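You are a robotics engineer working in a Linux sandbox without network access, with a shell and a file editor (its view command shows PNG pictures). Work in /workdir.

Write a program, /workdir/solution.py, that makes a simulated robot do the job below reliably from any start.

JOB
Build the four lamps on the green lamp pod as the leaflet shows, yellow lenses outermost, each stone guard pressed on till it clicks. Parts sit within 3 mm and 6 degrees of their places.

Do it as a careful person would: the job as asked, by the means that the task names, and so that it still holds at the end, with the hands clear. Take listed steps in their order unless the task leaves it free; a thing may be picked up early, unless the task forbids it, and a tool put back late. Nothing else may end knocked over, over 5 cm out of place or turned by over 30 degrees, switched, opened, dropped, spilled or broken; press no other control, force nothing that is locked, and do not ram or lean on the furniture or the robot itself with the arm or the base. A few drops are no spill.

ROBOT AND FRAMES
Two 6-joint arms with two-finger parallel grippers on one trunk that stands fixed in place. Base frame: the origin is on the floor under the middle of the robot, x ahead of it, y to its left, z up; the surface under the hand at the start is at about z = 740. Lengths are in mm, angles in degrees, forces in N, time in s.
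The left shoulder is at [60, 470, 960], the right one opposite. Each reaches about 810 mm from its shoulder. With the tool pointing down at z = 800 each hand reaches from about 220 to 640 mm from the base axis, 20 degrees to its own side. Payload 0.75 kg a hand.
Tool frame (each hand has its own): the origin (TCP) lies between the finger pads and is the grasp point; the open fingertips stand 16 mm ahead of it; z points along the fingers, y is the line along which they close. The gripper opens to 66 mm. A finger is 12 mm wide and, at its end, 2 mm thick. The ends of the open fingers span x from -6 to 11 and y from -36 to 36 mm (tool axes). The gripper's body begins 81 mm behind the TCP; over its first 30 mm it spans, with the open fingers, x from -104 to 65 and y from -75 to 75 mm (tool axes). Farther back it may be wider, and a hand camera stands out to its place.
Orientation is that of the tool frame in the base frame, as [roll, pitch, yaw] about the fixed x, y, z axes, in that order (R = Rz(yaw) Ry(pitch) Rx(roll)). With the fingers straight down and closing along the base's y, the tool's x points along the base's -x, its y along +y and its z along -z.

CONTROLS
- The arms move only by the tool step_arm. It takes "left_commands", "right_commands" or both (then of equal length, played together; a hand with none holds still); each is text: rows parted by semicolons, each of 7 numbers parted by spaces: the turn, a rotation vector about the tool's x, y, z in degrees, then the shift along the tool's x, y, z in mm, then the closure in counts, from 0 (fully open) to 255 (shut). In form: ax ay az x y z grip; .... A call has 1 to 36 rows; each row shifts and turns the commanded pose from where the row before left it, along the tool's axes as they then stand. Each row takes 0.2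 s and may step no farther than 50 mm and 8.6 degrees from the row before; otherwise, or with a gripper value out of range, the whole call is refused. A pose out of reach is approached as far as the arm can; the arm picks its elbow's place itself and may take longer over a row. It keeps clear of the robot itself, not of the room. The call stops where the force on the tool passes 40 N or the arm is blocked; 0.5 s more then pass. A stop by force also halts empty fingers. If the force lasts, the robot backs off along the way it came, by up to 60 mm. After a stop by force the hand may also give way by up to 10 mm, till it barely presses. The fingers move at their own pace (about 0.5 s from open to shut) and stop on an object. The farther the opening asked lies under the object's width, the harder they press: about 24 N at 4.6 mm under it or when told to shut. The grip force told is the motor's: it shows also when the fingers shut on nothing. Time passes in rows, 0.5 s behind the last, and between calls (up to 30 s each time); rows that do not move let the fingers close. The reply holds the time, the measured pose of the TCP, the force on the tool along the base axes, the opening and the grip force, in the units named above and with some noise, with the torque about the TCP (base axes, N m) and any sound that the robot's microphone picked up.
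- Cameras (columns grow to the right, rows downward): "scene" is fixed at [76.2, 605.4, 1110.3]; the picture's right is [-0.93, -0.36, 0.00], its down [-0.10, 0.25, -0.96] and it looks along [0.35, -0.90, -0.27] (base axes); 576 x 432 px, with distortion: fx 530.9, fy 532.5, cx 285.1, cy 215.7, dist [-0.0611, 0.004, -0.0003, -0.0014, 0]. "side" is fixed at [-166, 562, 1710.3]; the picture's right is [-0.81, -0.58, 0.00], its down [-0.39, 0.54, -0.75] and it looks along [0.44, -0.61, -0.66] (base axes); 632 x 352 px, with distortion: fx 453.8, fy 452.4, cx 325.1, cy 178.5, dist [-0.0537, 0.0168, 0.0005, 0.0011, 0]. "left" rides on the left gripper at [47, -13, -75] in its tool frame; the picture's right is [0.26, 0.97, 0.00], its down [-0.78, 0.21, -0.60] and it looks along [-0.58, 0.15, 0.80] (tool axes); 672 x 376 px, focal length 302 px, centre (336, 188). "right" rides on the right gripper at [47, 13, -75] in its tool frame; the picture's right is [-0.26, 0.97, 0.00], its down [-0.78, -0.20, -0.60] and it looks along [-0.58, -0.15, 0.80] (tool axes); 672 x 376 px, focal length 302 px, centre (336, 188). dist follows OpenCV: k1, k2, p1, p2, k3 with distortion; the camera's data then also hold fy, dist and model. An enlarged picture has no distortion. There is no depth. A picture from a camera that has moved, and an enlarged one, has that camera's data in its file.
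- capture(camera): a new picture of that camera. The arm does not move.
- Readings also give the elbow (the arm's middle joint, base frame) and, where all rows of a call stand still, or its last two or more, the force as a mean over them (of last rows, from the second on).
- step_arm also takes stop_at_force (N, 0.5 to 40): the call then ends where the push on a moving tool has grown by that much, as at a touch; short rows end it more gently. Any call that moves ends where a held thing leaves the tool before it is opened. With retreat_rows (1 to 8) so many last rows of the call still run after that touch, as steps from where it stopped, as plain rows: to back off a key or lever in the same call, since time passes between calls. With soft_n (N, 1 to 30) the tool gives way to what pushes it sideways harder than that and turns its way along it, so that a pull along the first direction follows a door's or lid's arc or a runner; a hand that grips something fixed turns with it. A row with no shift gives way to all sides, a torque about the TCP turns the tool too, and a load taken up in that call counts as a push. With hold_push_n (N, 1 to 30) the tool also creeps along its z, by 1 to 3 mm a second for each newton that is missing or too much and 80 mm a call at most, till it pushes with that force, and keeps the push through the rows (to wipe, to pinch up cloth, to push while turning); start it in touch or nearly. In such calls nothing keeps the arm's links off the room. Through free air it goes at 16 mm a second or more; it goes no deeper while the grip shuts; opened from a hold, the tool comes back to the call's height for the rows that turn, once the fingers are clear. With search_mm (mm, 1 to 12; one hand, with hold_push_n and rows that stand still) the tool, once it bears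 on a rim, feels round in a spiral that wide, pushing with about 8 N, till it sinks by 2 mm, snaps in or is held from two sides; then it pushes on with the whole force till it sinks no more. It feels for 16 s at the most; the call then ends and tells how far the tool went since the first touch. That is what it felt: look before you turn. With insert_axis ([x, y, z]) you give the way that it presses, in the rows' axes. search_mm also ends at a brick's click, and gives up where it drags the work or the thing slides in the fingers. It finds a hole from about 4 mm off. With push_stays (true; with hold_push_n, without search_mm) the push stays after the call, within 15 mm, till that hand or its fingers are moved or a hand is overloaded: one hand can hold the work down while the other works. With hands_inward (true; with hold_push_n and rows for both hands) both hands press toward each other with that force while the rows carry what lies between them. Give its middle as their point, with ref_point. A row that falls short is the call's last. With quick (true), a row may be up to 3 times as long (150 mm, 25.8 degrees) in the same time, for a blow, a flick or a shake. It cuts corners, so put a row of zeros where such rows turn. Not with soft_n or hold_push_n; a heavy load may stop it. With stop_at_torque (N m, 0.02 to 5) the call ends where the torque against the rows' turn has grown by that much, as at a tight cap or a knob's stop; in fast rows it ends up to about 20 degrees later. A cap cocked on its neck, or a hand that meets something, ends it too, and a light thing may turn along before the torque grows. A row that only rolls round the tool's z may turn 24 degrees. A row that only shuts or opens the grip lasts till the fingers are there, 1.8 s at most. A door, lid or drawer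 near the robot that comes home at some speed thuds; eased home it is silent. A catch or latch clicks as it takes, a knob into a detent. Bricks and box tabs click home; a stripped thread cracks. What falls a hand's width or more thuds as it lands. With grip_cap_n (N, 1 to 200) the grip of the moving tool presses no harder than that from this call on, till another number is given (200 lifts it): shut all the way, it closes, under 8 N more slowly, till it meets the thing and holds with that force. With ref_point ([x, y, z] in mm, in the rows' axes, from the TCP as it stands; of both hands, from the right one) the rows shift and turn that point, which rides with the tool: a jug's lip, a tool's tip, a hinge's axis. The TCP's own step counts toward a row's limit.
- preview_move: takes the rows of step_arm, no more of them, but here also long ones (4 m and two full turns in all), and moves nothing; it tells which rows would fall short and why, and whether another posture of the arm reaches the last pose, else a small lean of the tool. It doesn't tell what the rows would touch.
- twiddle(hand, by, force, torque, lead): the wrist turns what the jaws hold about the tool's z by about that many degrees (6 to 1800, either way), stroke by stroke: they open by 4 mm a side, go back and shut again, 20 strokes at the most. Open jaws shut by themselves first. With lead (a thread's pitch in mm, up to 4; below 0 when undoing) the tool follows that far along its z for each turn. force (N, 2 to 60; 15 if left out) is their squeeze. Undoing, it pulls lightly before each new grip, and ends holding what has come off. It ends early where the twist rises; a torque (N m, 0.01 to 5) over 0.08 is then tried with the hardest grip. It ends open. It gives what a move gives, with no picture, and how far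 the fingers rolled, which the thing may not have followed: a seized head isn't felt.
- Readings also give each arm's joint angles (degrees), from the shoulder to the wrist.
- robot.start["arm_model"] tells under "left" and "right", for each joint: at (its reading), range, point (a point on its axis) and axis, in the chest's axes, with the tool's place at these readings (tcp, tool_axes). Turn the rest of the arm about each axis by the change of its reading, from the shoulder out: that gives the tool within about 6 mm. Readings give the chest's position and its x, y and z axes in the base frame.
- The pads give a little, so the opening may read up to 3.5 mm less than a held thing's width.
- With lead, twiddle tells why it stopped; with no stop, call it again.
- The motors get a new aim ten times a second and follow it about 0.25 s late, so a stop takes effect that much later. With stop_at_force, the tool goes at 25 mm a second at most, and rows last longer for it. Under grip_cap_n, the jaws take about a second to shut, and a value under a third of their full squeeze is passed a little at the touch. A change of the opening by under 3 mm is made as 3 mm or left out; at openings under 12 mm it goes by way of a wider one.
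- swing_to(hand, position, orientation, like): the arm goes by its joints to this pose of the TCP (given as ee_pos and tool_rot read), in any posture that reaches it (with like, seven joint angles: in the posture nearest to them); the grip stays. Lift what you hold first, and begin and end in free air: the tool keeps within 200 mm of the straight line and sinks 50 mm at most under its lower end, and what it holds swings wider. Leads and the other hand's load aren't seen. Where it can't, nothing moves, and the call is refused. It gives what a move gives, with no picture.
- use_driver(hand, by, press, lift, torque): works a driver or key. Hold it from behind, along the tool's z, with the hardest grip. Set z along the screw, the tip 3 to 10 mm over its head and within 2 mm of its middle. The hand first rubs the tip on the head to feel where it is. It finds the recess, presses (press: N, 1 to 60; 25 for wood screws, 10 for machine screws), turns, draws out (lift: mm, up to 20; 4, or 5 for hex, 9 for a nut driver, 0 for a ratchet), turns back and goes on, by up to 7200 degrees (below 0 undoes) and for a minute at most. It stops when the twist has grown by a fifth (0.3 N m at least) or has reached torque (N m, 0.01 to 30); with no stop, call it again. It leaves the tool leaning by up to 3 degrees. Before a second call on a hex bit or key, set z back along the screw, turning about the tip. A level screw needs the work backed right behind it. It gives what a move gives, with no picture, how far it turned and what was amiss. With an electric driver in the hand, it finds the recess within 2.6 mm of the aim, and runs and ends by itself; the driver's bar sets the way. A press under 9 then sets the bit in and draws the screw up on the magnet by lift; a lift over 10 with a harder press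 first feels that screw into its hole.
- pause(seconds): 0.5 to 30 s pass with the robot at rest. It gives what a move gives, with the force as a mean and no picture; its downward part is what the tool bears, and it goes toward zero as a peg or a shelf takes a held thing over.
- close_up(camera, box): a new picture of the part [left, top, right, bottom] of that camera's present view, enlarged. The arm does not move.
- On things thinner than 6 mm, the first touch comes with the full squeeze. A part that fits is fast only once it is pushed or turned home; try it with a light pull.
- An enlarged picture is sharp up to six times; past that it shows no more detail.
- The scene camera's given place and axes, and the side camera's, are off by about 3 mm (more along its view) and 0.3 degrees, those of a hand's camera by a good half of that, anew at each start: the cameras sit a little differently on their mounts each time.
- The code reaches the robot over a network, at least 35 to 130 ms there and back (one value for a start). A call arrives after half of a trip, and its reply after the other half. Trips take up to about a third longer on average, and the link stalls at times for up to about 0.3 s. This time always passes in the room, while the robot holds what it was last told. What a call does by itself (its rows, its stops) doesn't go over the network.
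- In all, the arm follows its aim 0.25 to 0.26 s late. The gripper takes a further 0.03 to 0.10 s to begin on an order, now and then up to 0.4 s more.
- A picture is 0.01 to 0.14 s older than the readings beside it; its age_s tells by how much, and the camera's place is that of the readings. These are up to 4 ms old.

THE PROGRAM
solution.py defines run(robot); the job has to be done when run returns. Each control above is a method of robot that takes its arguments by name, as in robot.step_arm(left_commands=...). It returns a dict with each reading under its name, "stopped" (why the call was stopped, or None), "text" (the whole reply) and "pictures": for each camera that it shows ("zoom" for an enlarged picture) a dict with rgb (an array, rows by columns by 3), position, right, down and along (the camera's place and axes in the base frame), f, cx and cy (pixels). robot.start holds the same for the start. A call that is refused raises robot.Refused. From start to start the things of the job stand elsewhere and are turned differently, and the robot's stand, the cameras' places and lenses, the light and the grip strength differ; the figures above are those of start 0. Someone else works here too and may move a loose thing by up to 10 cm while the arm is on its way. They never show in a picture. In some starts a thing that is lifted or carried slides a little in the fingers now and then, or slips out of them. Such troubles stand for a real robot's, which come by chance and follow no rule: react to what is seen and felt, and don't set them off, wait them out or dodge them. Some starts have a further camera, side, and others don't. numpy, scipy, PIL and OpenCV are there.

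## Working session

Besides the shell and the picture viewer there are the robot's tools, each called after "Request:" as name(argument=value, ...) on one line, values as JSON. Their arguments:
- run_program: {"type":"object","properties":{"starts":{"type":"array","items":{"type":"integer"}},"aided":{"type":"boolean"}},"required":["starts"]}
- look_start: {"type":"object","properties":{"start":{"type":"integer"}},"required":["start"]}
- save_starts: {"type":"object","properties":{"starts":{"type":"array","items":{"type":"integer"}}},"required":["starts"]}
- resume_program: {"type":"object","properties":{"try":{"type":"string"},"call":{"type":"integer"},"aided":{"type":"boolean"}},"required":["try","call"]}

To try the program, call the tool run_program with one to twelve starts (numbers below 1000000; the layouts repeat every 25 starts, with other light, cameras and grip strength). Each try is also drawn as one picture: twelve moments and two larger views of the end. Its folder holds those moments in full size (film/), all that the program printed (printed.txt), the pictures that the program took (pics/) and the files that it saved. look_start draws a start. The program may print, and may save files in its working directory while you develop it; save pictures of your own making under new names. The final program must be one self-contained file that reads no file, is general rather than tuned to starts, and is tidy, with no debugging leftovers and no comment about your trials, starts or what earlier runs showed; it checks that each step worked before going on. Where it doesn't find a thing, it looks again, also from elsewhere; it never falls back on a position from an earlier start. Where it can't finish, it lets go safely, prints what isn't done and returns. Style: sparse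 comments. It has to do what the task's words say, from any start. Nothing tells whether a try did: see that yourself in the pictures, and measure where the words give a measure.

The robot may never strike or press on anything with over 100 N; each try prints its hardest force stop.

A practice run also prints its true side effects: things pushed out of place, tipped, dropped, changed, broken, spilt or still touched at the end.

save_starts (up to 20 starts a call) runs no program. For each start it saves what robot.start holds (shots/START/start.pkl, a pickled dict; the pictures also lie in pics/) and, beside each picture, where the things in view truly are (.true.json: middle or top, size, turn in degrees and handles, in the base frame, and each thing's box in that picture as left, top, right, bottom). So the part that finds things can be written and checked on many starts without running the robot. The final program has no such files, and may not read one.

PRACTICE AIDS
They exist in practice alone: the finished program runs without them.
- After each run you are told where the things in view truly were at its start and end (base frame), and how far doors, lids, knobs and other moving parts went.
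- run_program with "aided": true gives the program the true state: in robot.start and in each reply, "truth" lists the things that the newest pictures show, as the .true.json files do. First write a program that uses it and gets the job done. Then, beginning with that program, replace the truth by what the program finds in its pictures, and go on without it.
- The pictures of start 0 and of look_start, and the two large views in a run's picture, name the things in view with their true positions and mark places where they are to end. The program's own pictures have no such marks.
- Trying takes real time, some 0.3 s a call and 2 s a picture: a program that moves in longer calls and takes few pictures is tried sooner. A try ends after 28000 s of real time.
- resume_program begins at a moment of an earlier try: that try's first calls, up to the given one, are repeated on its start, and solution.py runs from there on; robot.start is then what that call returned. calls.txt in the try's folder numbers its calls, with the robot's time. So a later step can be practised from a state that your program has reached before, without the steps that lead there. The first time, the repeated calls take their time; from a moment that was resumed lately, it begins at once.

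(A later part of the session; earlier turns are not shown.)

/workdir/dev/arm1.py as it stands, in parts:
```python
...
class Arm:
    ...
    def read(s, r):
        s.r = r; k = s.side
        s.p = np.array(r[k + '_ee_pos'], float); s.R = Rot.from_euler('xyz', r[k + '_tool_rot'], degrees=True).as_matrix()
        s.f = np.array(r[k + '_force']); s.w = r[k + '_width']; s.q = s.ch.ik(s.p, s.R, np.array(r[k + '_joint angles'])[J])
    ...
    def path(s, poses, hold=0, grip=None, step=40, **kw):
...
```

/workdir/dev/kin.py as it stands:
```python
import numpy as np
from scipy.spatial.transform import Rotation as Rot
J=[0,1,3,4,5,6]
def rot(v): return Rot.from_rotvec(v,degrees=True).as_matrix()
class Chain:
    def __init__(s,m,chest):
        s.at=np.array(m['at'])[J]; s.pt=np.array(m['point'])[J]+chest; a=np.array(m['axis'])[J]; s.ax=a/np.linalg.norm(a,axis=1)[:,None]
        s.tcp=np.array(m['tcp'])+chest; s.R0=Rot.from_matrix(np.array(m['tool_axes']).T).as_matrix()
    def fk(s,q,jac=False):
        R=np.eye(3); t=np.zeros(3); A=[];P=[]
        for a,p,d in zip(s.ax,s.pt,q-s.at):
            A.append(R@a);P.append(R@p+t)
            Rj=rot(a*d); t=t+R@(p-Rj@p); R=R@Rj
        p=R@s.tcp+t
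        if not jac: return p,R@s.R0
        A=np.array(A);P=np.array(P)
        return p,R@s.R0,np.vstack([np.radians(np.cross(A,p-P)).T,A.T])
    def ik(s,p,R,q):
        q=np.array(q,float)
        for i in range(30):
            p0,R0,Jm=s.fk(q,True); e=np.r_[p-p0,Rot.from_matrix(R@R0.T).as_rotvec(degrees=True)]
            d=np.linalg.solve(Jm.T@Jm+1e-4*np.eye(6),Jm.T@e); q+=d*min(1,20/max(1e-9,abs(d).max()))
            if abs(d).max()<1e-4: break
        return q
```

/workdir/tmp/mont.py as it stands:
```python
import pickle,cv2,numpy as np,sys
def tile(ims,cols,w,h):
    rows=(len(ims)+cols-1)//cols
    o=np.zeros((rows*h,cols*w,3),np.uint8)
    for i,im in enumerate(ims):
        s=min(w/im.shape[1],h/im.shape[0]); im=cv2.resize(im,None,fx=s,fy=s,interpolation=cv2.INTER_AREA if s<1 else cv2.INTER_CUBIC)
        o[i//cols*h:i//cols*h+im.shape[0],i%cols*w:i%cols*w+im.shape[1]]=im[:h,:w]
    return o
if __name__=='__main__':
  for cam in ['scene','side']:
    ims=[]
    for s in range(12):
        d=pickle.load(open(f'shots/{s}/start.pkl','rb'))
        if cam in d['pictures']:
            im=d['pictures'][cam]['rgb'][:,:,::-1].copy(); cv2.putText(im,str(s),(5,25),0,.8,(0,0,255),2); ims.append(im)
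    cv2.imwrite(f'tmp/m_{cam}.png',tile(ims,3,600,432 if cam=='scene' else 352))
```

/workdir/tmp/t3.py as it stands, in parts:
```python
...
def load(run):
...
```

View /workdir/tmp/a.png

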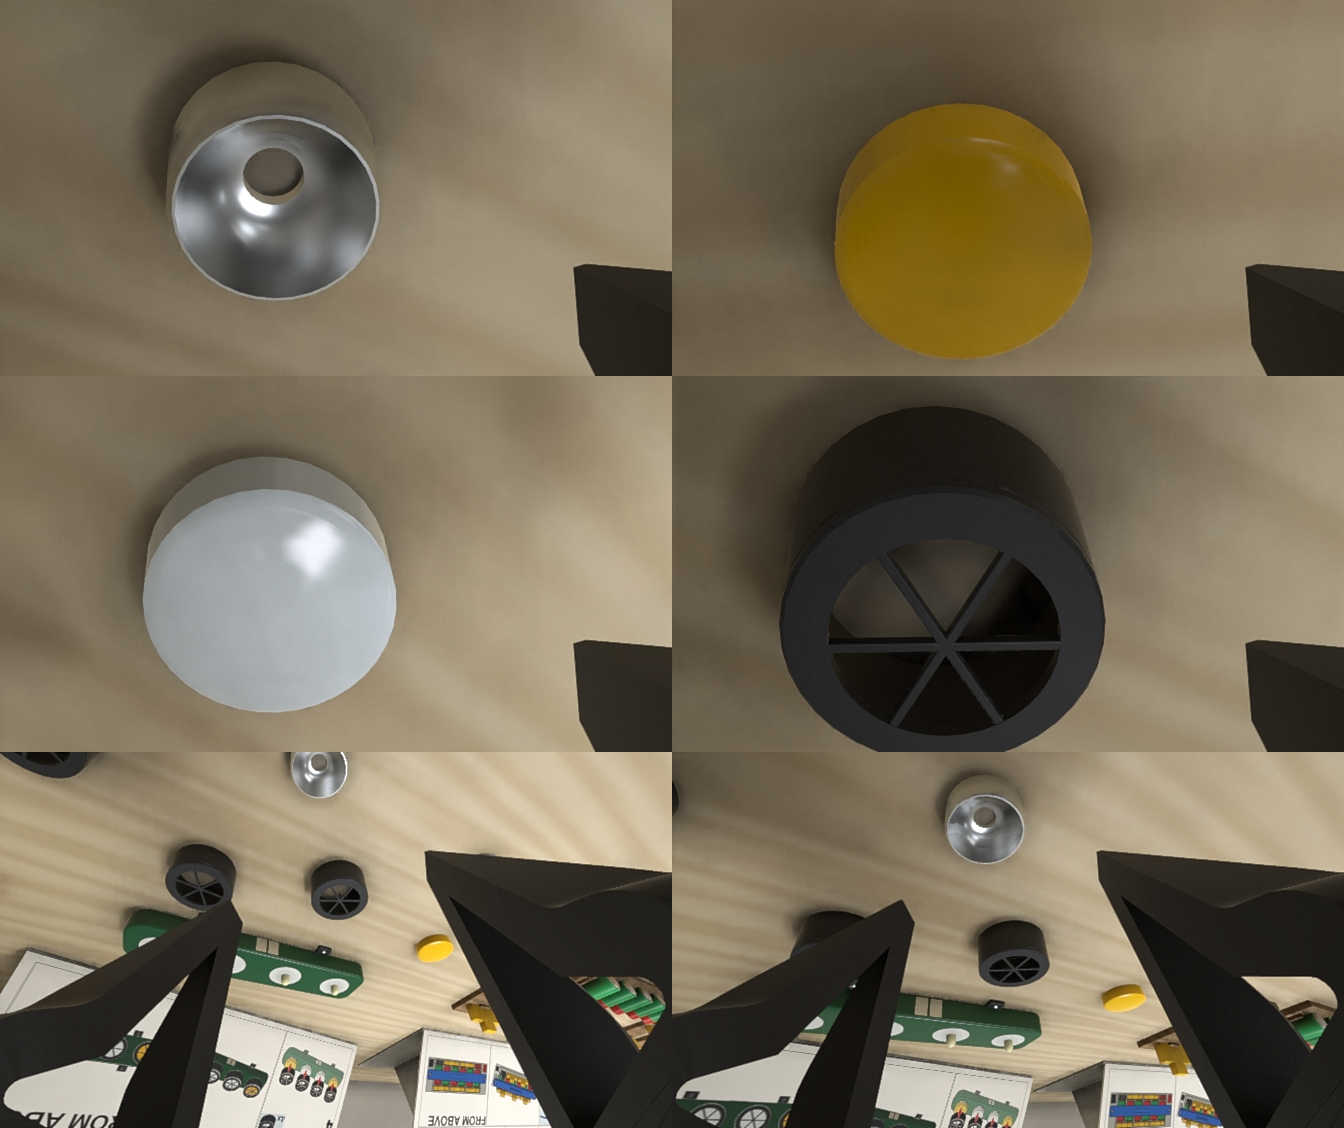

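```bash
cd /workdir; cat runs/006_start4/pics/079_zoom.json; echo; python -c "
import pickle,numpy as np,sys
sys.path[:0]=['dev','tmp']
from kin import *
np.set_printoptions(precision=4,suppress=True,linewidth=200)
for s in range(5):
  d=pickle.load(open(f'shots/{s}/start.pkl','rb'))
  for k in ('right','left'):
    p=d['pictures'][k]; R=Rot.from_euler('xyz',d[k+'_tool_rot'],degrees=True).as_matrix()
    print(k,R.T@(p['position']-np.array(d[k+'_ee_pos'])),(np.array([p['right'],p['down'],p['along']])@R).ravel(),p['f'],p['cx'],p['cy'])
print({k:v for k,v in p.items() if k!='rgb'})
print(d['arm_model']['right'])
import json,glob
t=json.load(open(glob.glob('shots/4/pics/*right.true.json')[0])); print(t)
"; python -c "
import sys; sys.path[:0]=['/workdir/tmp']
from mont import *
ims=[cv2.imread(f'/workdir/runs/005_start4/pics/{n}_right.png') for n in ['130','132','134']]
ims=[(255*(i/255.)**.6).astype(np.uint8) for i in ims]
cv2.imwrite('/workdir/tmp/a.png',tile(ims,1,1008,564))
"
```

```text
{"position": [284.2, -220.6, 852.3], "right": [-0.519, 0.8519, 0.0701], "down": [0.5541, 0.2728, 0.7865], "along": [0.6509, 0.447, -0.6135], "f": 809.9, "cx": 336.0, "cy": 504.9, "age_s": 0.093}
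right [ 46.81    12.1348 -75.2403] [-0.2557  0.9668  0.0017 -0.7766 -0.2044 -0.5959 -0.5757 -0.1537  0.8031] 301.5 336.0 188.0
left [ 47.2619 -12.9334 -76.035 ] [ 0.2568  0.9665  0.0003 -0.7753  0.2062 -0.5969 -0.577   0.153   0.8023] 301.5 336.0 188.0
right [ 47.728   12.5713 -75.7682] [-0.2541  0.9672  0.0007 -0.7781 -0.2039 -0.5941 -0.5744 -0.1515  0.8044] 301.5 336.0 188.0
left [ 46.9756 -11.9823 -75.4992] [ 0.2571  0.9664 -0.001  -0.7774  0.2061 -0.5943 -0.5741  0.1535  0.8043] 301.5 336.0 188.0
right [ 45.9762  12.4403 -75.5726] [-0.2549  0.967   0.0004 -0.7766 -0.2044 -0.5961 -0.5762 -0.1522  0.803 ] 301.5 336.0 188.0
left [ 47.0592 -12.8704 -75.7113] [ 0.2577  0.9662 -0.0001 -0.7753  0.2069 -0.5967 -0.5765  0.154   0.8024] 301.5 336.0 188.0
right [ 46.5663  13.0844 -75.4474] [-0.2572  0.9664 -0.0006 -0.775  -0.2066 -0.5971 -0.5771 -0.1531  0.8022] 301.5 336.0 188.0
left [ 46.8157 -12.7629 -75.4977] [ 0.2561  0.9667 -0.0008 -0.775   0.2048 -0.5979 -0.5778  0.1536  0.8016] 301.5 336.0 188.0
right [ 47.8085  12.2702 -75.1051] [-0.2571  0.9664 -0.0011 -0.775  -0.2069 -0.5971 -0.5773 -0.1526  0.8021] 301.5 336.0 188.0
left [ 47.4241 -12.2855 -76.2305] [ 0.2551  0.9669  0.0001 -0.7761  0.2047 -0.5965 -0.5768  0.1521  0.8027] 301.5 336.0 188.0
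{'position': array([ 236.8,  -61.5, 1025.1]), 'right': array([-0.2498,  0.9679,  0.0262]), 'down': array([0.7833, 0.186 , 0.5932]), 'along': array([ 0.5693,  0.1687, -0.8047]), 'f': 301.5, 'cx': 336.0, 'cy': 188.0, 'age_s': 0.098}
{'at': [24.54, -18.59, 0.0, 123.81, 0.09, 75.62, 24.33], 'range': [[-175.0, 175.0], [-104.0, 70.0], [0.0, 0.0], [2.0, 178.0], [-175.0, 175.0], [-105.0, 126.0], [-175.0, 175.0]], 'point': [[60.0, -470.0, -48.0], [60.0, -470.0, 0.0], [60.0, -470.0, 0.0], [24.3, -486.3, 303.3], [199.9, -406.1, 250.8], [287.7, -366.1, 224.6], [286.2, -366.6, 119.8]], 'axis': [[0.0, 0.0, 1.0], [-0.4153, 0.9097, 0.0], [0.0, 0.0, 0.0], [-0.4153, 0.9097, 0.0], [0.8778, 0.4007, -0.2626], [-0.4149, 0.9099, 0.0015], [-0.0139, -0.0047, -0.9999]], 'slides': [False, False, False, False, False, False, False], 'tcp': [285.0, -367.0, 24.8], 'tool_axes': [[-0.9999, -0.0023, 0.0131], [-0.0024, 1.0, -0.0047], [-0.0131, -0.0047, -0.9999]]}
{'time_s': 0.0, 'things': [{'name': 'reflector', 'centre': [382.0, 39.0, 746.0], 'size': [30.0, 30.0, 13.0], 'yaw': 91.0, 'tilt': 0, 'foot_top_z': [740.0, 753.0]}, {'name': 'yellow lamp lens', 'centre': [503.0, -363.0, 746.0], 'size': [35.0, 35.0, 11.0], 'yaw': 85.0, 'tilt': 0, 'foot_top_z': [740.0, 751.0], 'box': [366, 191, 393, 216]}, {'name': 'reflector', 'centre': [336.0, -185.0, 746.0], 'size': [30.0, 30.0, 13.0], 'yaw': 91.0, 'tilt': 0, 'foot_top_z': [740.0, 753.0], 'box': [508, 11, 549, 49]}, {'name': 'white lamp lens', 'centre': [254.0, -165.0, 746.0], 'size': [35.0, 35.0, 11.0], 'yaw': -104.0, 'tilt': 0, 'foot_top_z': [740.0, 751.0]}, {'name': 'reflector', 'centre': [313.0, 82.0, 746.0], 'size': [30.0, 30.0, 13.0], 'yaw': -53.0, 'tilt': 0, 'foot_top_z': [740.0, 753.0]}, {'name': 'white lamp lens', 'centre': [351.0, -41.0, 746.0], 'size':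 [35.0, 35.0, 11.0], 'yaw': -151.0, 'tilt': 0, 'foot_top_z': [740.0, 751.0], 'box': [669, 0, 672, 13]}, {'name': 'reflector', 'centre': [357.0, -390.0, 746.0], 'size': [30.0, 30.0, 13.0], 'yaw': -179.0, 'tilt': 0, 'foot_top_z': [740.0, 753.0], 'box': [314, 96, 342, 127]}, {'name': 'yellow lamp lens', 'centre': [436.0, -6.0, 746.0], 'size': [35.0, 35.0, 11.0], 'yaw': 171.0, 'tilt': 0, 'foot_top_z': [740.0, 751.0]}, {'name': 'stone guard', 'centre': [406.0, -134.0, 750.0], 'size': [42.0, 42.0, 21.0], 'yaw': -66.0, 'tilt': 0, 'foot_top_z': [740.0, 761.0], 'box': [550, 63, 607, 109]}, {'name': 'stone guard', 'centre': [374.0, -303.0, 750.0], 'size': [42.0, 42.0, 21.0], 'yaw': -12.0, 'tilt': 0, 'foot_top_z': [740.0, 761.0], 'box': [389, 83, 431, 127]}, {'name': 'stone guard', 'centre': [436.0, -224.0, 750.0], 'size': [42.0, 42.0, 21.0], 'yaw': 84.0, 'tilt': 0, 'foot_top_z': [740.0, 761.0]}, {'name': 'stone guard', 'centre': [300.0, -413.0, 750.0], 'size': [42.0, 42.0, 21.0], 'yaw': -94.0, 'tilt': 0, 'foot_top_z': [740.0, 761.0], 'box': [264, 42, 309, 92]}, {'name': 'red terminal', 'centre': [417.0, 145.0, 767.0], 'size': [23.0, 11.0, 38.0], 'yaw': -90.0, 'tilt': 0, 'foot_top_z': [748.0, 786.0]}, {'name': 'black terminal', 'centre': [463.0, 145.0, 767.0], 'size': [23.0, 11.0, 38.0], 'yaw': -90.0, 'tilt': 0, 'foot_top_z': [748.0, 786.0]}, {'name': 'lamp pod', 'centre': [515.0, -160.0, 755.0], 'size': [216.0, 70.0, 30.0], 'yaw': -90.0, 'tilt': 0, 'foot_top_z': [740.0, 770.0], 'box': [451, 182, 468, 212]}, {'name': 'terminal board', 'centre': [462.0, 145.0, 746.0], 'size': [60.0, 136.0, 12.0], 'yaw': -90.0, 'tilt': 0, 'foot_top_z': [740.0, 752.0]}]}
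```

View /workdir/tmp/a.png

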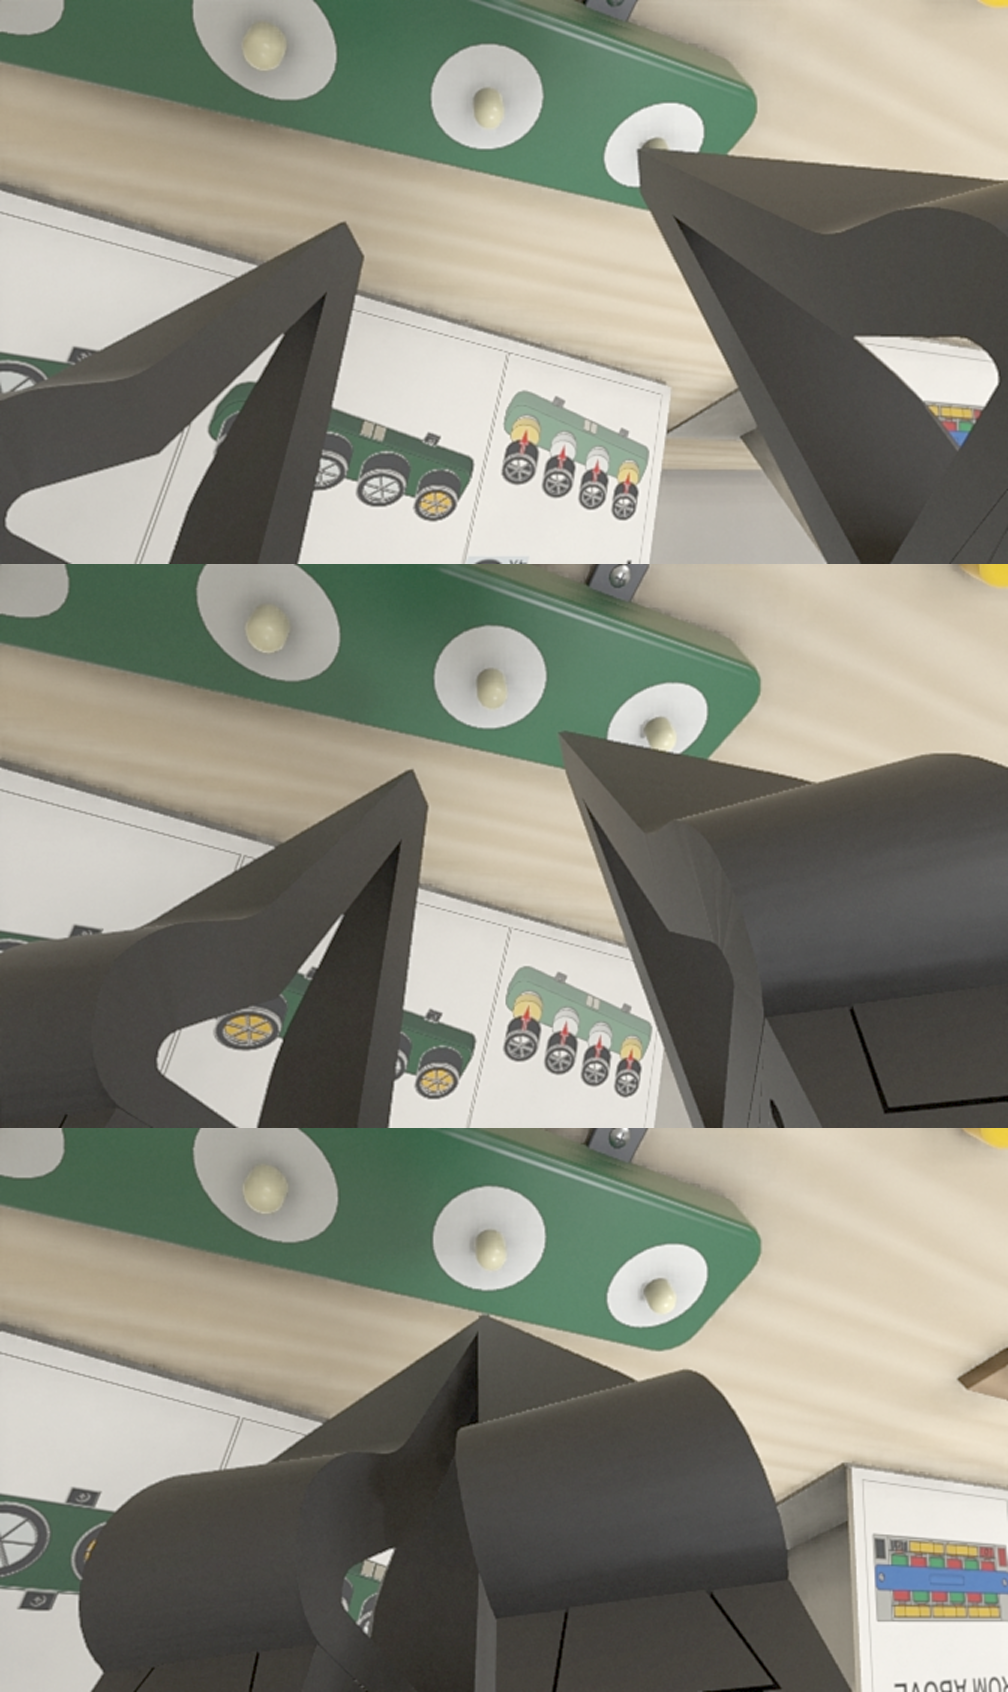

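```bash
cd /workdir; cat > tmp/f1.py <<'E'
import sys,pickle,numpy as np,cv2
sys.path[:0]=['dev','tmp']
from kin import *
from scipy.optimize import least_squares
np.set_printoptions(precision=3,suppress=True,linewidth=200)
def samp(im,uv): return cv2.remap(im,uv[...,0].astype(np.float32),uv[...,1].astype(np.float32),cv2.INTER_LINEAR,borderMode=cv2.BORDER_REPLICATE)
def mount(sg): 
    M=np.array([[-.256*sg,.9667,0],[-.776,-.2055*sg,-.5963],[-.5764,-.1527*sg,.8028]]); return Rot.from_matrix(M).as_matrix(),np.array([47,12.6*sg,-75.6])
def lines(g,w):
    xa,xb,th,ax,ay,bx,by=g; o=[]
    for s in (-1,1):
        A=np.array([xa,s*(w/2+th),16]); B=np.array([xb,s*w/2,16]); A0=np.array([xa,s*w/2,16])
        o+=[(A,A+np.array([ax,s*ay,-1])*30),(B,B+np.array([bx,s*by,-1])*45),(A0,B)]
    return o
def pr(R,t,X): c=(X-t)@R.T; return c[...,:2]/c[...,2:]*301.5+[335.5,187.5]
def cam(d,x): R,t=mount(d['sg']); return R@rot(x[3:]).T,t+x[:3]
def track(d,g,x,L):
    R,t=cam(d,x); d['E']=[]; ls=lines(g,d['w'])
    for i,(a,b) in enumerate(ls):
        k=np.linspace(.08,1,24) if i%3<2 else np.linspace(.2,.8,8)
        uv=pr(R,t,a+k[:,None]*(b-a)); tg=uv[-1]-uv[0]; n=np.array([tg[1],-tg[0]])/np.linalg.norm(tg)
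        j=i//3*3; mid=pr(R,t,(ls[j][1]+ls[j+1][1]+2*ls[j][0])/4); n*=np.sign(n@(uv.mean(0)-mid))
        s=np.arange(-L-2,L+2.01,.25); P=samp(d['im'],uv[:,None]+n*s[None,:,None]); dd=(P[:,4:]-P[:,:-4])*(P[:,:-4]<110); m=dd.argmax(1)
        w=np.clip(dd-.5*dd.max(1,keepdims=True),0,None)*(abs(np.arange(dd.shape[1])-m[:,None])<8); off=(w*s[2:-2]).sum(1)/(w.sum(1)+1e-6); ok=dd.max(1)>15
        d['E'].append((uv+n*off[:,None])[ok])
def res(d,g,x):
    R,t=cam(d,x); o=[]
    for (a,b),E in zip(lines(g,d['w']),d['E']):
        a,b=pr(R,t,a),pr(R,t,b); n=np.array([b[1]-a[1],a[0]-b[0]]); o.append((E-a)@n/np.linalg.norm(n))
    return np.concatenate(o)
def mk(p,sg,w): return dict(sg=sg,w=w,im=cv2.GaussianBlur(p['rgb'].astype(np.float32).mean(2),(0,0),.6),rgb=p['rgb'])
log=pickle.load(open('runs/005_start4/log.pkl','rb')); D0=[]
for l in log:
    if l[0]=='move' and l[1]=='right': w=l[4]['right_width']
    if l[0]=='pic' and 'right' in l[4]['pictures']: D0.append(mk(l[4]['pictures']['right'],1,w))
print([d['w'] for d in D0][-6:])
D0=D0[-3:-1]
pts={0:[[(345,222),(130,340)],[(364,258),(300,560)],[(345,222),(364,258)],[(640,149),(1005,182)],[(641,190),(860,560)],[(639,150),(641,190)]],1:[[(413,206),(200,324)],[(428,240),(386,560)],[(413,206),(428,240)],[(560,168),(810,219)],[(566,205),(700,555)],[(559,168),(566,205)]]}
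for i,d in enumerate(D0): d['E']=[np.array(e)/1.5-.5 for e in pts[i]]
g0=np.array([7.5,-2.1,1,.2,.3,-.2,0])
def F(y): return np.r_[np.concatenate([res(d,y[:7],y[7:]) for d in D0]),y[7:]/[2,2,2,.2,.2,.2]*.3]
y=least_squares(F,np.r_[g0,np.zeros(6)]).x; print(y)
for L in (4,2,2):
    for d in D0: track(d,y[:7],y[7:],L)
    r=least_squares(F,y,loss='soft_l1',f_scale=.3); y=r.x; print(y,np.median(abs(r.fun)))
g=y[:7]; D=[]
for s in range(25):
    st=pickle.load(open(f'shots/{s}/start.pkl','rb'))
    for k,sg in (('right',1),('left',-1)):
        d=mk(st['pictures'][k],sg,st[k+'_width']); x=np.zeros(6)
        for L in (18,10,5,2):
            track(d,g,x,L); r=least_squares(lambda x:np.r_[res(d,g,x),x/[2,2,2,.2,.2,.2]*.3],x,loss='soft_l1',f_scale=.3); x=r.x
        R=Rot.from_euler('xyz',st[k+'_tool_rot'],degrees=True).as_matrix(); giv=R.T@(st['pictures'][k]['position']-np.array(st[k+'_ee_pos']))-mount(sg)[1]
        print(s,k,d['w'],x,'%.2f'%np.median(abs(r.fun)),len(r.fun),giv); d['x']=x; D.append(d)
pickle.dump((g,D,D0,y),open('tmp/f1.pkl','wb'))
X=np.array([d['x'] for d in D]); print(X[::2].mean(0),X[1::2].mean(0),X.std(0))
E
python tmp/f1.py
```

```text
[66.0, 66.0, 66.0, 66.0, 33.0, 0.0]
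[ 7.211 -2.694  0.586  0.227  0.365 -0.311  0.102  0.     0.292  0.406 -1.02  -0.031 -0.304]
[ 7.184 -2.693  1.931  0.202  0.433 -0.356  0.101  0.     2.643  0.172  0.1    0.019 -0.037] 0.09230927795569316
[ 7.291 -2.597  1.656  0.197  0.45  -0.361  0.101  0.     2.869  0.265  0.221  0.019  0.008] 0.07613595692579865
[ 7.204 -2.599  1.982  0.201  0.436 -0.361  0.101 -0.     2.886  0.29   0.233  0.017  0.013] 0.08086261434614994
0 right 65.9 [-2.892  0.581  1.061 -0.025 -0.1    0.118] 0.07 103 [-0.19  -0.465  0.36 ]
0 left 65.9 [ 2.334  0.216 -0.262 -0.261  0.046 -0.058] 0.12 111 [ 0.262 -0.333 -0.435]
1 right 66.1 [-0.154 -0.736 -0.557 -0.014 -0.117  0.088] 0.10 110 [ 0.728 -0.029 -0.168]
1 left 66.1 [-1.52  -1.885 -1.691 -0.096 -0.185 -0.298] 0.15 108 [-0.024  0.618  0.101]
2 right 66.0 [-2.649  1.531  0.55   0.248  0.01  -0.015] 0.07 116 [-1.024 -0.16   0.027]
2 left 66.0 [-2.754 -0.093  3.879 -0.237 -0.006 -0.331] 0.09 106 [ 0.059 -0.27  -0.111]
3 right 66.0 [-0.666  0.735 -0.066 -0.01  -0.155 -0.037] 0.07 110 [-0.434  0.484  0.153]
3 left 66.0 [ 0.707  0.865  0.549 -0.178  0.109 -0.088] 0.11 107 [-0.184 -0.163  0.102]
4 right 66.0 [ 0.116  2.676  0.014  0.075 -0.026 -0.028] 0.06 105 [ 0.808 -0.33   0.495]
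4 left 66.0 [ 0.066 -0.584  0.578 -0.192 -0.056 -0.245] 0.09 104 [ 0.424  0.314 -0.63 ]
5 right 65.9 [-2.088  1.745 -1.374  0.273 -0.162  0.104] 0.14 116 [ 0.632 -0.214  0.235]
5 left 65.9 [-3.127  0.745  1.394 -0.427  0.195 -0.053] 0.21 118 [0.286 0.507 0.007]
6 right 66.1 [ 0.088  0.41  -1.778  0.071 -0.048  0.162] 0.05 98 [ 0.605 -0.647  0.437]
6 left 66.1 [-3.797 -1.581  0.134 -0.053 -0.057 -0.441] 0.07 114 [ 1.199 -0.289  0.654]
7 right 66.0 [-0.964 -0.506  0.043  0.091 -0.11  -0.015] 0.07 111 [ 0.143  0.376 -0.024]
7 left 66.0 [-1.909 -0.646  3.877 -0.234  0.082 -0.23 ] 0.14 110 [-0.048 -0.09  -0.09 ]
8 right 66.0 [-2.989  1.076  3.045  0.048 -0.023 -0.016] 0.12 113 [ 0.247 -0.604  0.131]
8 left 66.0 [-3.605 -0.705  0.768 -0.172  0.197 -0.131] 0.11 112 [ 0.386  0.042 -0.225]
9 right 66.0 [-2.826 -0.991  1.832  0.189 -0.058  0.066] 0.07 104 [ 0.349 -0.866  0.051]
9 left 66.0 [-1.494  1.217  1.952 -0.185  0.007 -0.05 ] 0.08 117 [ 0.71  -0.11  -0.199]
10 right 66.0 [-1.839  0.032  1.606  0.157 -0.174 -0.083] 0.08 108 [ 0.508 -0.316 -0.248]
10 left 66.0 [ 0.211  0.051 -1.701 -0.426  0.117 -0.181] 0.14 104 [ 0.488  0.276 -0.343]
11 right 66.0 [-0.849 -1.643  2.278 -0.091  0.074  0.137] 0.09 115 [0.774 0.405 0.206]
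11 left 66.0 [-2.351  0.099  0.009 -0.193 -0.18  -0.254] 0.10 97 [ 0.166  0.333 -0.298]
12 right 66.0 [-0.165 -0.546 -1.663  0.104 -0.141  0.27 ] 0.08 117 [-0.26  -0.029  0.289]
12 left 66.0 [ 0.784 -1.799 -5.014 -0.028 -0.163 -0.281] 0.13 113 [ 0.041 -0.479 -0.102]
13 right 66.0 [-1.873  1.529  0.586 -0.035  0.095  0.047] 0.08 110 [0.475 0.371 0.077]
13 left 66.0 [-1.49   0.91  -1.503 -0.145 -0.024  0.055] 0.09 103 [ 0.088  0.312 -0.2  ]
14 right 66.0 [-2.077 -1.408  0.494  0.278 -0.338 -0.025] 0.11 116 [-0.58   0.185 -0.004]
14 left 66.0 [-0.349 -1.816 -1.427 -0.183  0.209 -0.338] 0.12 117 [-0.187 -0.236 -0.389]
15 right 66.0 [-2.028  0.411  0.031  0.212 -0.066  0.216] 0.11 115 [0.69  0.437 0.136]
15 left 66.0 [-3.976  1.736  2.567 -0.182 -0.107 -0.083] 0.12 103 [ 0.189  0.577 -0.07 ]
16 right 66.1 [ 1.124 -0.797 -2.093 -0.037  0.032  0.   ] 0.10 102 [-0.692  0.238  0.177]
16 left 66.1 [-3.382 -0.415  1.108 -0.274 -0.152 -0.288] 0.15 111 [-0.291  0.124 -0.133]
17 right 66.0 [-4.125 -1.448  3.456  0.079 -0.21   0.03 ] 0.09 112 [0.306 0.571 0.152]
17 left 66.0 [ 1.01   0.525  0.797 -0.229  0.22  -0.261] 0.12 104 [ 0.213  0.128 -0.426]
18 right 66.1 [-3.723 -0.053  1.073  0.197 -0.238 -0.106] 0.07 107 [0.333 0.685 0.124]
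18 left 66.1 [-1.099 -2.207  1.125 -0.159  0.067 -0.376] 0.11 114 [-0.113  0.245 -0.228]
19 right 65.9 [-1.34  -0.422 -0.118  0.188 -0.132  0.191] 0.09 115 [ 1.032 -0.606  0.334]
19 left 65.9 [-1.998  1.82   3.035 -0.032 -0.046 -0.01 ] 0.08 109 [ 0.386 -0.09  -0.203]
20 right 66.1 [ 1.591  0.828 -3.537  0.198 -0.006  0.08 ] 0.09 113 [-0.368 -0.341  0.188]
20 left 66.1 [ 0.509 10.517 -6.333  1.877  0.565  5.054] 0.25 94 [ 0.28  -0.006 -0.384]
21 right 66.0 [-0.084 -0.128 -0.939 -0.054  0.04   0.235] 0.11 115 [ 0.05  -0.768 -0.055]
21 left 66.0 [-1.646 -0.597  2.036 -0.106 -0.13  -0.084] 0.11 112 [ 0.491  0.148 -0.522]
22 right 66.0 [-0.149 -1.38  -0.871 -0.065 -0.037  0.089] 0.13 114 [-0.566  0.083  0.11 ]
22 left 66.0 [-0.188  0.823 -0.614 -0.324 -0.066 -0.034] 0.10 103 [ 0.288 -0.343  0.046]
23 right 66.1 [-0.392 -0.933  1.868  0.279  0.05   0.074] 0.10 101 [-0.801 -0.316  0.229]
23 left 66.1 [-0.904  0.168 -0.135 -0.463 -0.137 -0.009] 0.09 105 [ 0.146 -0.597 -0.075]
24 right 66.0 [-1.92  -2.126  0.499  0.05  -0.171  0.076] 0.11 107 [0.478 0.466 0.048]
24 left 66.0 [-0.933  1.268 -0.436 -0.062 -0.168 -0.075] 0.11 117 [-0.117  0.305  0.197]
[-1.315 -0.062  0.218  0.096 -0.08   0.066] [-1.236  0.345  0.188 -0.119  0.013  0.036] [1.541 1.878 2.    0.328 0.149 0.734]
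```

```bash
cd /workdir; cat > tmp/f2.py <<'E'
src=open('tmp/f1.py').read().split("log=pickle")[0]; exec(src)
from scipy.sparse import lil_matrix
g,D,D0,y=pickle.load(open('tmp/f1.pkl','rb'))
D=[d for d in D if abs(d['x'][1])<5]
for d in D0: d['x']=y[7:]
G=[[d] for d in D]+[D0]
def mnt(z,sg): return z[7:10]*[1,sg,1]*0,z[7:10]*[sg,1,sg]
def F(z):
    o=[]
    for i,ds in enumerate(G):
        x=z[10+6*i:16+6*i]; xx=x+np.r_[mnt(z,ds[0]['sg'])]
        o+=[res(d,z[:7],xx) for d in ds]+[x/[1.7,1.7,1.7,.15,.15,.15]*.25]
    return np.concatenate(o)
z=np.r_[g,0,0,0,np.concatenate([ds[0]['x'] for ds in G])]
for it in range(2):
    n=[sum(sum(len(e) for e in d['E']) for d in ds)+6 for ds in G]; S=lil_matrix((sum(n),len(z))); S[:,:10]=1; k=0
    for i,m in enumerate(n): S[k:k+m,10+6*i:16+6*i]=1; k+=m
    r=least_squares(F,z,loss='soft_l1',f_scale=.3,jac_sparsity=S,max_nfev=40,x_scale='jac'); z=r.x; X=z[10:].reshape(-1,6); print(z[:10],np.median(abs(r.fun)),X.mean(0),X.std(0),X[-1])
    for i,ds in enumerate(G):
        for d in ds: track(d,z[:7],X[i]+np.r_[mnt(z,d['sg'])],2)
R,t=mount(1); print(R@rot(z[7:10]).T); print(Rot.from_matrix(R@rot(z[7:10]).T).as_euler('xyz',degrees=True),Rot.from_matrix((R@rot(z[7:10]).T).T).as_euler('xyz',degrees=True))
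E
time python tmp/f2.py
```

```text
[ 7.719 -1.954  2.544  0.211  0.422 -0.357  0.101  0.148 -0.32   0.087] 0.0929436135371984 [-0.2   -0.003  0.621 -0.044  0.005 -0.051] [1.531 1.222 1.762 0.113 0.124 0.115] [ 1.115  2.871  0.611  0.095  0.051 -0.098]
[ 7.776 -1.91   2.502  0.21   0.423 -0.358  0.101  0.161 -0.312  0.097] 0.09489774809585619 [-0.173 -0.     0.621 -0.044  0.005 -0.05 ] [1.531 1.223 1.766 0.112 0.121 0.115] [ 1.141  2.879  0.561  0.077  0.064 -0.104]
[[-0.258  0.966  0.001]
 [-0.772 -0.205 -0.601]
 [-0.581 -0.156  0.799]]
[ -11.038   35.487 -108.446] [-36.947  -0.076 104.93 ]
real	0m11.127s
user	0m11.244s
sys	0m0.076s
```

```bash
cd /workdir; cat > tmp/f3.py <<'E'
src=open('tmp/f1.py').read().split("log=pickle")[0]; exec(src)
from scipy.sparse import lil_matrix
Ms=[];Ts=[]
for s in range(25):
  d=pickle.load(open(f'shots/{s}/start.pkl','rb'))
  for k,sg in (('right',1),('left',-1)):
    p=d['pictures'][k]; R=Rot.from_euler('xyz',d[k+'_tool_rot'],degrees=True).as_matrix()
    Ts.append(R.T@(p['position']-np.array(d[k+'_ee_pos']))*[1,sg,1]); Ms.append((np.array([p['right'],p['down'],p['along']])@R)*[1,sg,1]*np.array([[sg],[1],[1]]))
M=Rot.from_matrix(np.mean(Ms,0)); print(np.mean(Ts,0),M.as_matrix().round(4),M.inv().as_euler('xyz',degrees=True))
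def mount(sg): return Rot.from_euler('xyz',[-36.6*1,0,104.85],degrees=True).as_matrix().T*[1,sg,1]*np.array([[sg],[1],[1]]),np.array([47.1,12.5*sg,-75.5])
print(mount(1),mount(-1))
def lines(g,w):
    xa,xb,th,ax,ay,bx,by,za,zb=g; o=[]
    for s in (-1,1):
        A=np.array([xa,s*(w/2+th),za]); B=np.array([xb,s*w/2,zb]); A0=np.array([xa,s*w/2,za])
        o+=[(A,A+np.array([ax,s*ay,-1])*30),(B,B+np.array([bx,s*by,-1])*45),(A0,B)]
    return o
g,D,D0,y=pickle.load(open('tmp/f1.pkl','rb'))
D=[d for d in D if abs(d['x'][1])<5]
for d in D0: d['x']=y[7:]
G=[[d] for d in D]+[D0]
def F(z):
    o=[]
    for i,ds in enumerate(G):
        x=z[9+6*i:15+6*i]
        o+=[res(d,z[:9],x) for d in ds]+[x/[1.7,1.7,1.7,.15,.15,.15]*.25]
    return np.concatenate(o)
z=np.r_[g,16,16,np.concatenate([ds[0]['x'] for ds in G])]
for it in range(3):
    n=[sum(sum(len(e) for e in d['E']) for d in ds)+6 for ds in G]; S=lil_matrix((sum(n),len(z))); S[:,:9]=1; k=0
    for i,m in enumerate(n): S[k:k+m,9+6*i:15+6*i]=1; k+=m
    r=least_squares(F,z,loss='soft_l1',f_scale=.3,jac_sparsity=S,max_nfev=60,x_scale='jac'); z=r.x; X=z[9:].reshape(-1,6); print(z[:9],np.median(abs(r.fun)),X.mean(0),X.std(0),X[-1])
    for i,ds in enumerate(G):
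        for d in ds: track(d,z[:9],X[i],2)
print(X[[d[0]['sg']==1 for d in G]].mean(0),X[[d[0]['sg']==-1 for d in G]].mean(0))
E
time python tmp/f3.py
```

```text
[ 47.168  12.554 -75.61 ] [[-0.256  0.967  0.   ]
 [-0.776 -0.205 -0.597]
 [-0.577 -0.153  0.802]] [-36.627  -0.006 104.841]
(array([[-0.256,  0.967,  0.   ],
       [-0.776, -0.206, -0.596],
       [-0.576, -0.153,  0.803]]), array([ 47.1,  12.5, -75.5])) (array([[ 0.256,  0.967, -0.   ],
       [-0.776,  0.206, -0.596],
       [-0.576,  0.153,  0.803]]), array([ 47.1, -12.5, -75.5]))
[ 8.299 -1.346  2.665  0.207  0.413 -0.356  0.097 15.711 15.809] 0.09268873009337113 [-0.186 -0.006 -0.005 -0.042  0.003 -0.05 ] [1.516 1.208 1.768 0.128 0.127 0.118] [ 1.087  2.753 -0.021  0.148  0.077 -0.084]
[ 8.349 -1.309  2.631  0.207  0.415 -0.356  0.098 15.698 15.798] 0.09344332097614569 [-0.149 -0.004 -0.013 -0.041  0.003 -0.049] [1.514 1.209 1.77  0.13  0.126 0.12 ] [ 1.133  2.766 -0.047  0.148  0.074 -0.077]
[ 8.361 -1.297  2.625  0.207  0.414 -0.356  0.097 15.7   15.799] 0.09388455607832358 [-0.138 -0.006 -0.014 -0.042  0.003 -0.05 ] [1.515 1.212 1.77  0.13  0.126 0.12 ] [ 1.145  2.754 -0.053  0.139  0.074 -0.079]
[-0.117 -0.056 -0.124  0.02  -0.031 -0.015] [-0.16   0.048  0.105 -0.109  0.039 -0.087]
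real	0m17.623s
user	0m17.667s
sys	0m0.140s
```

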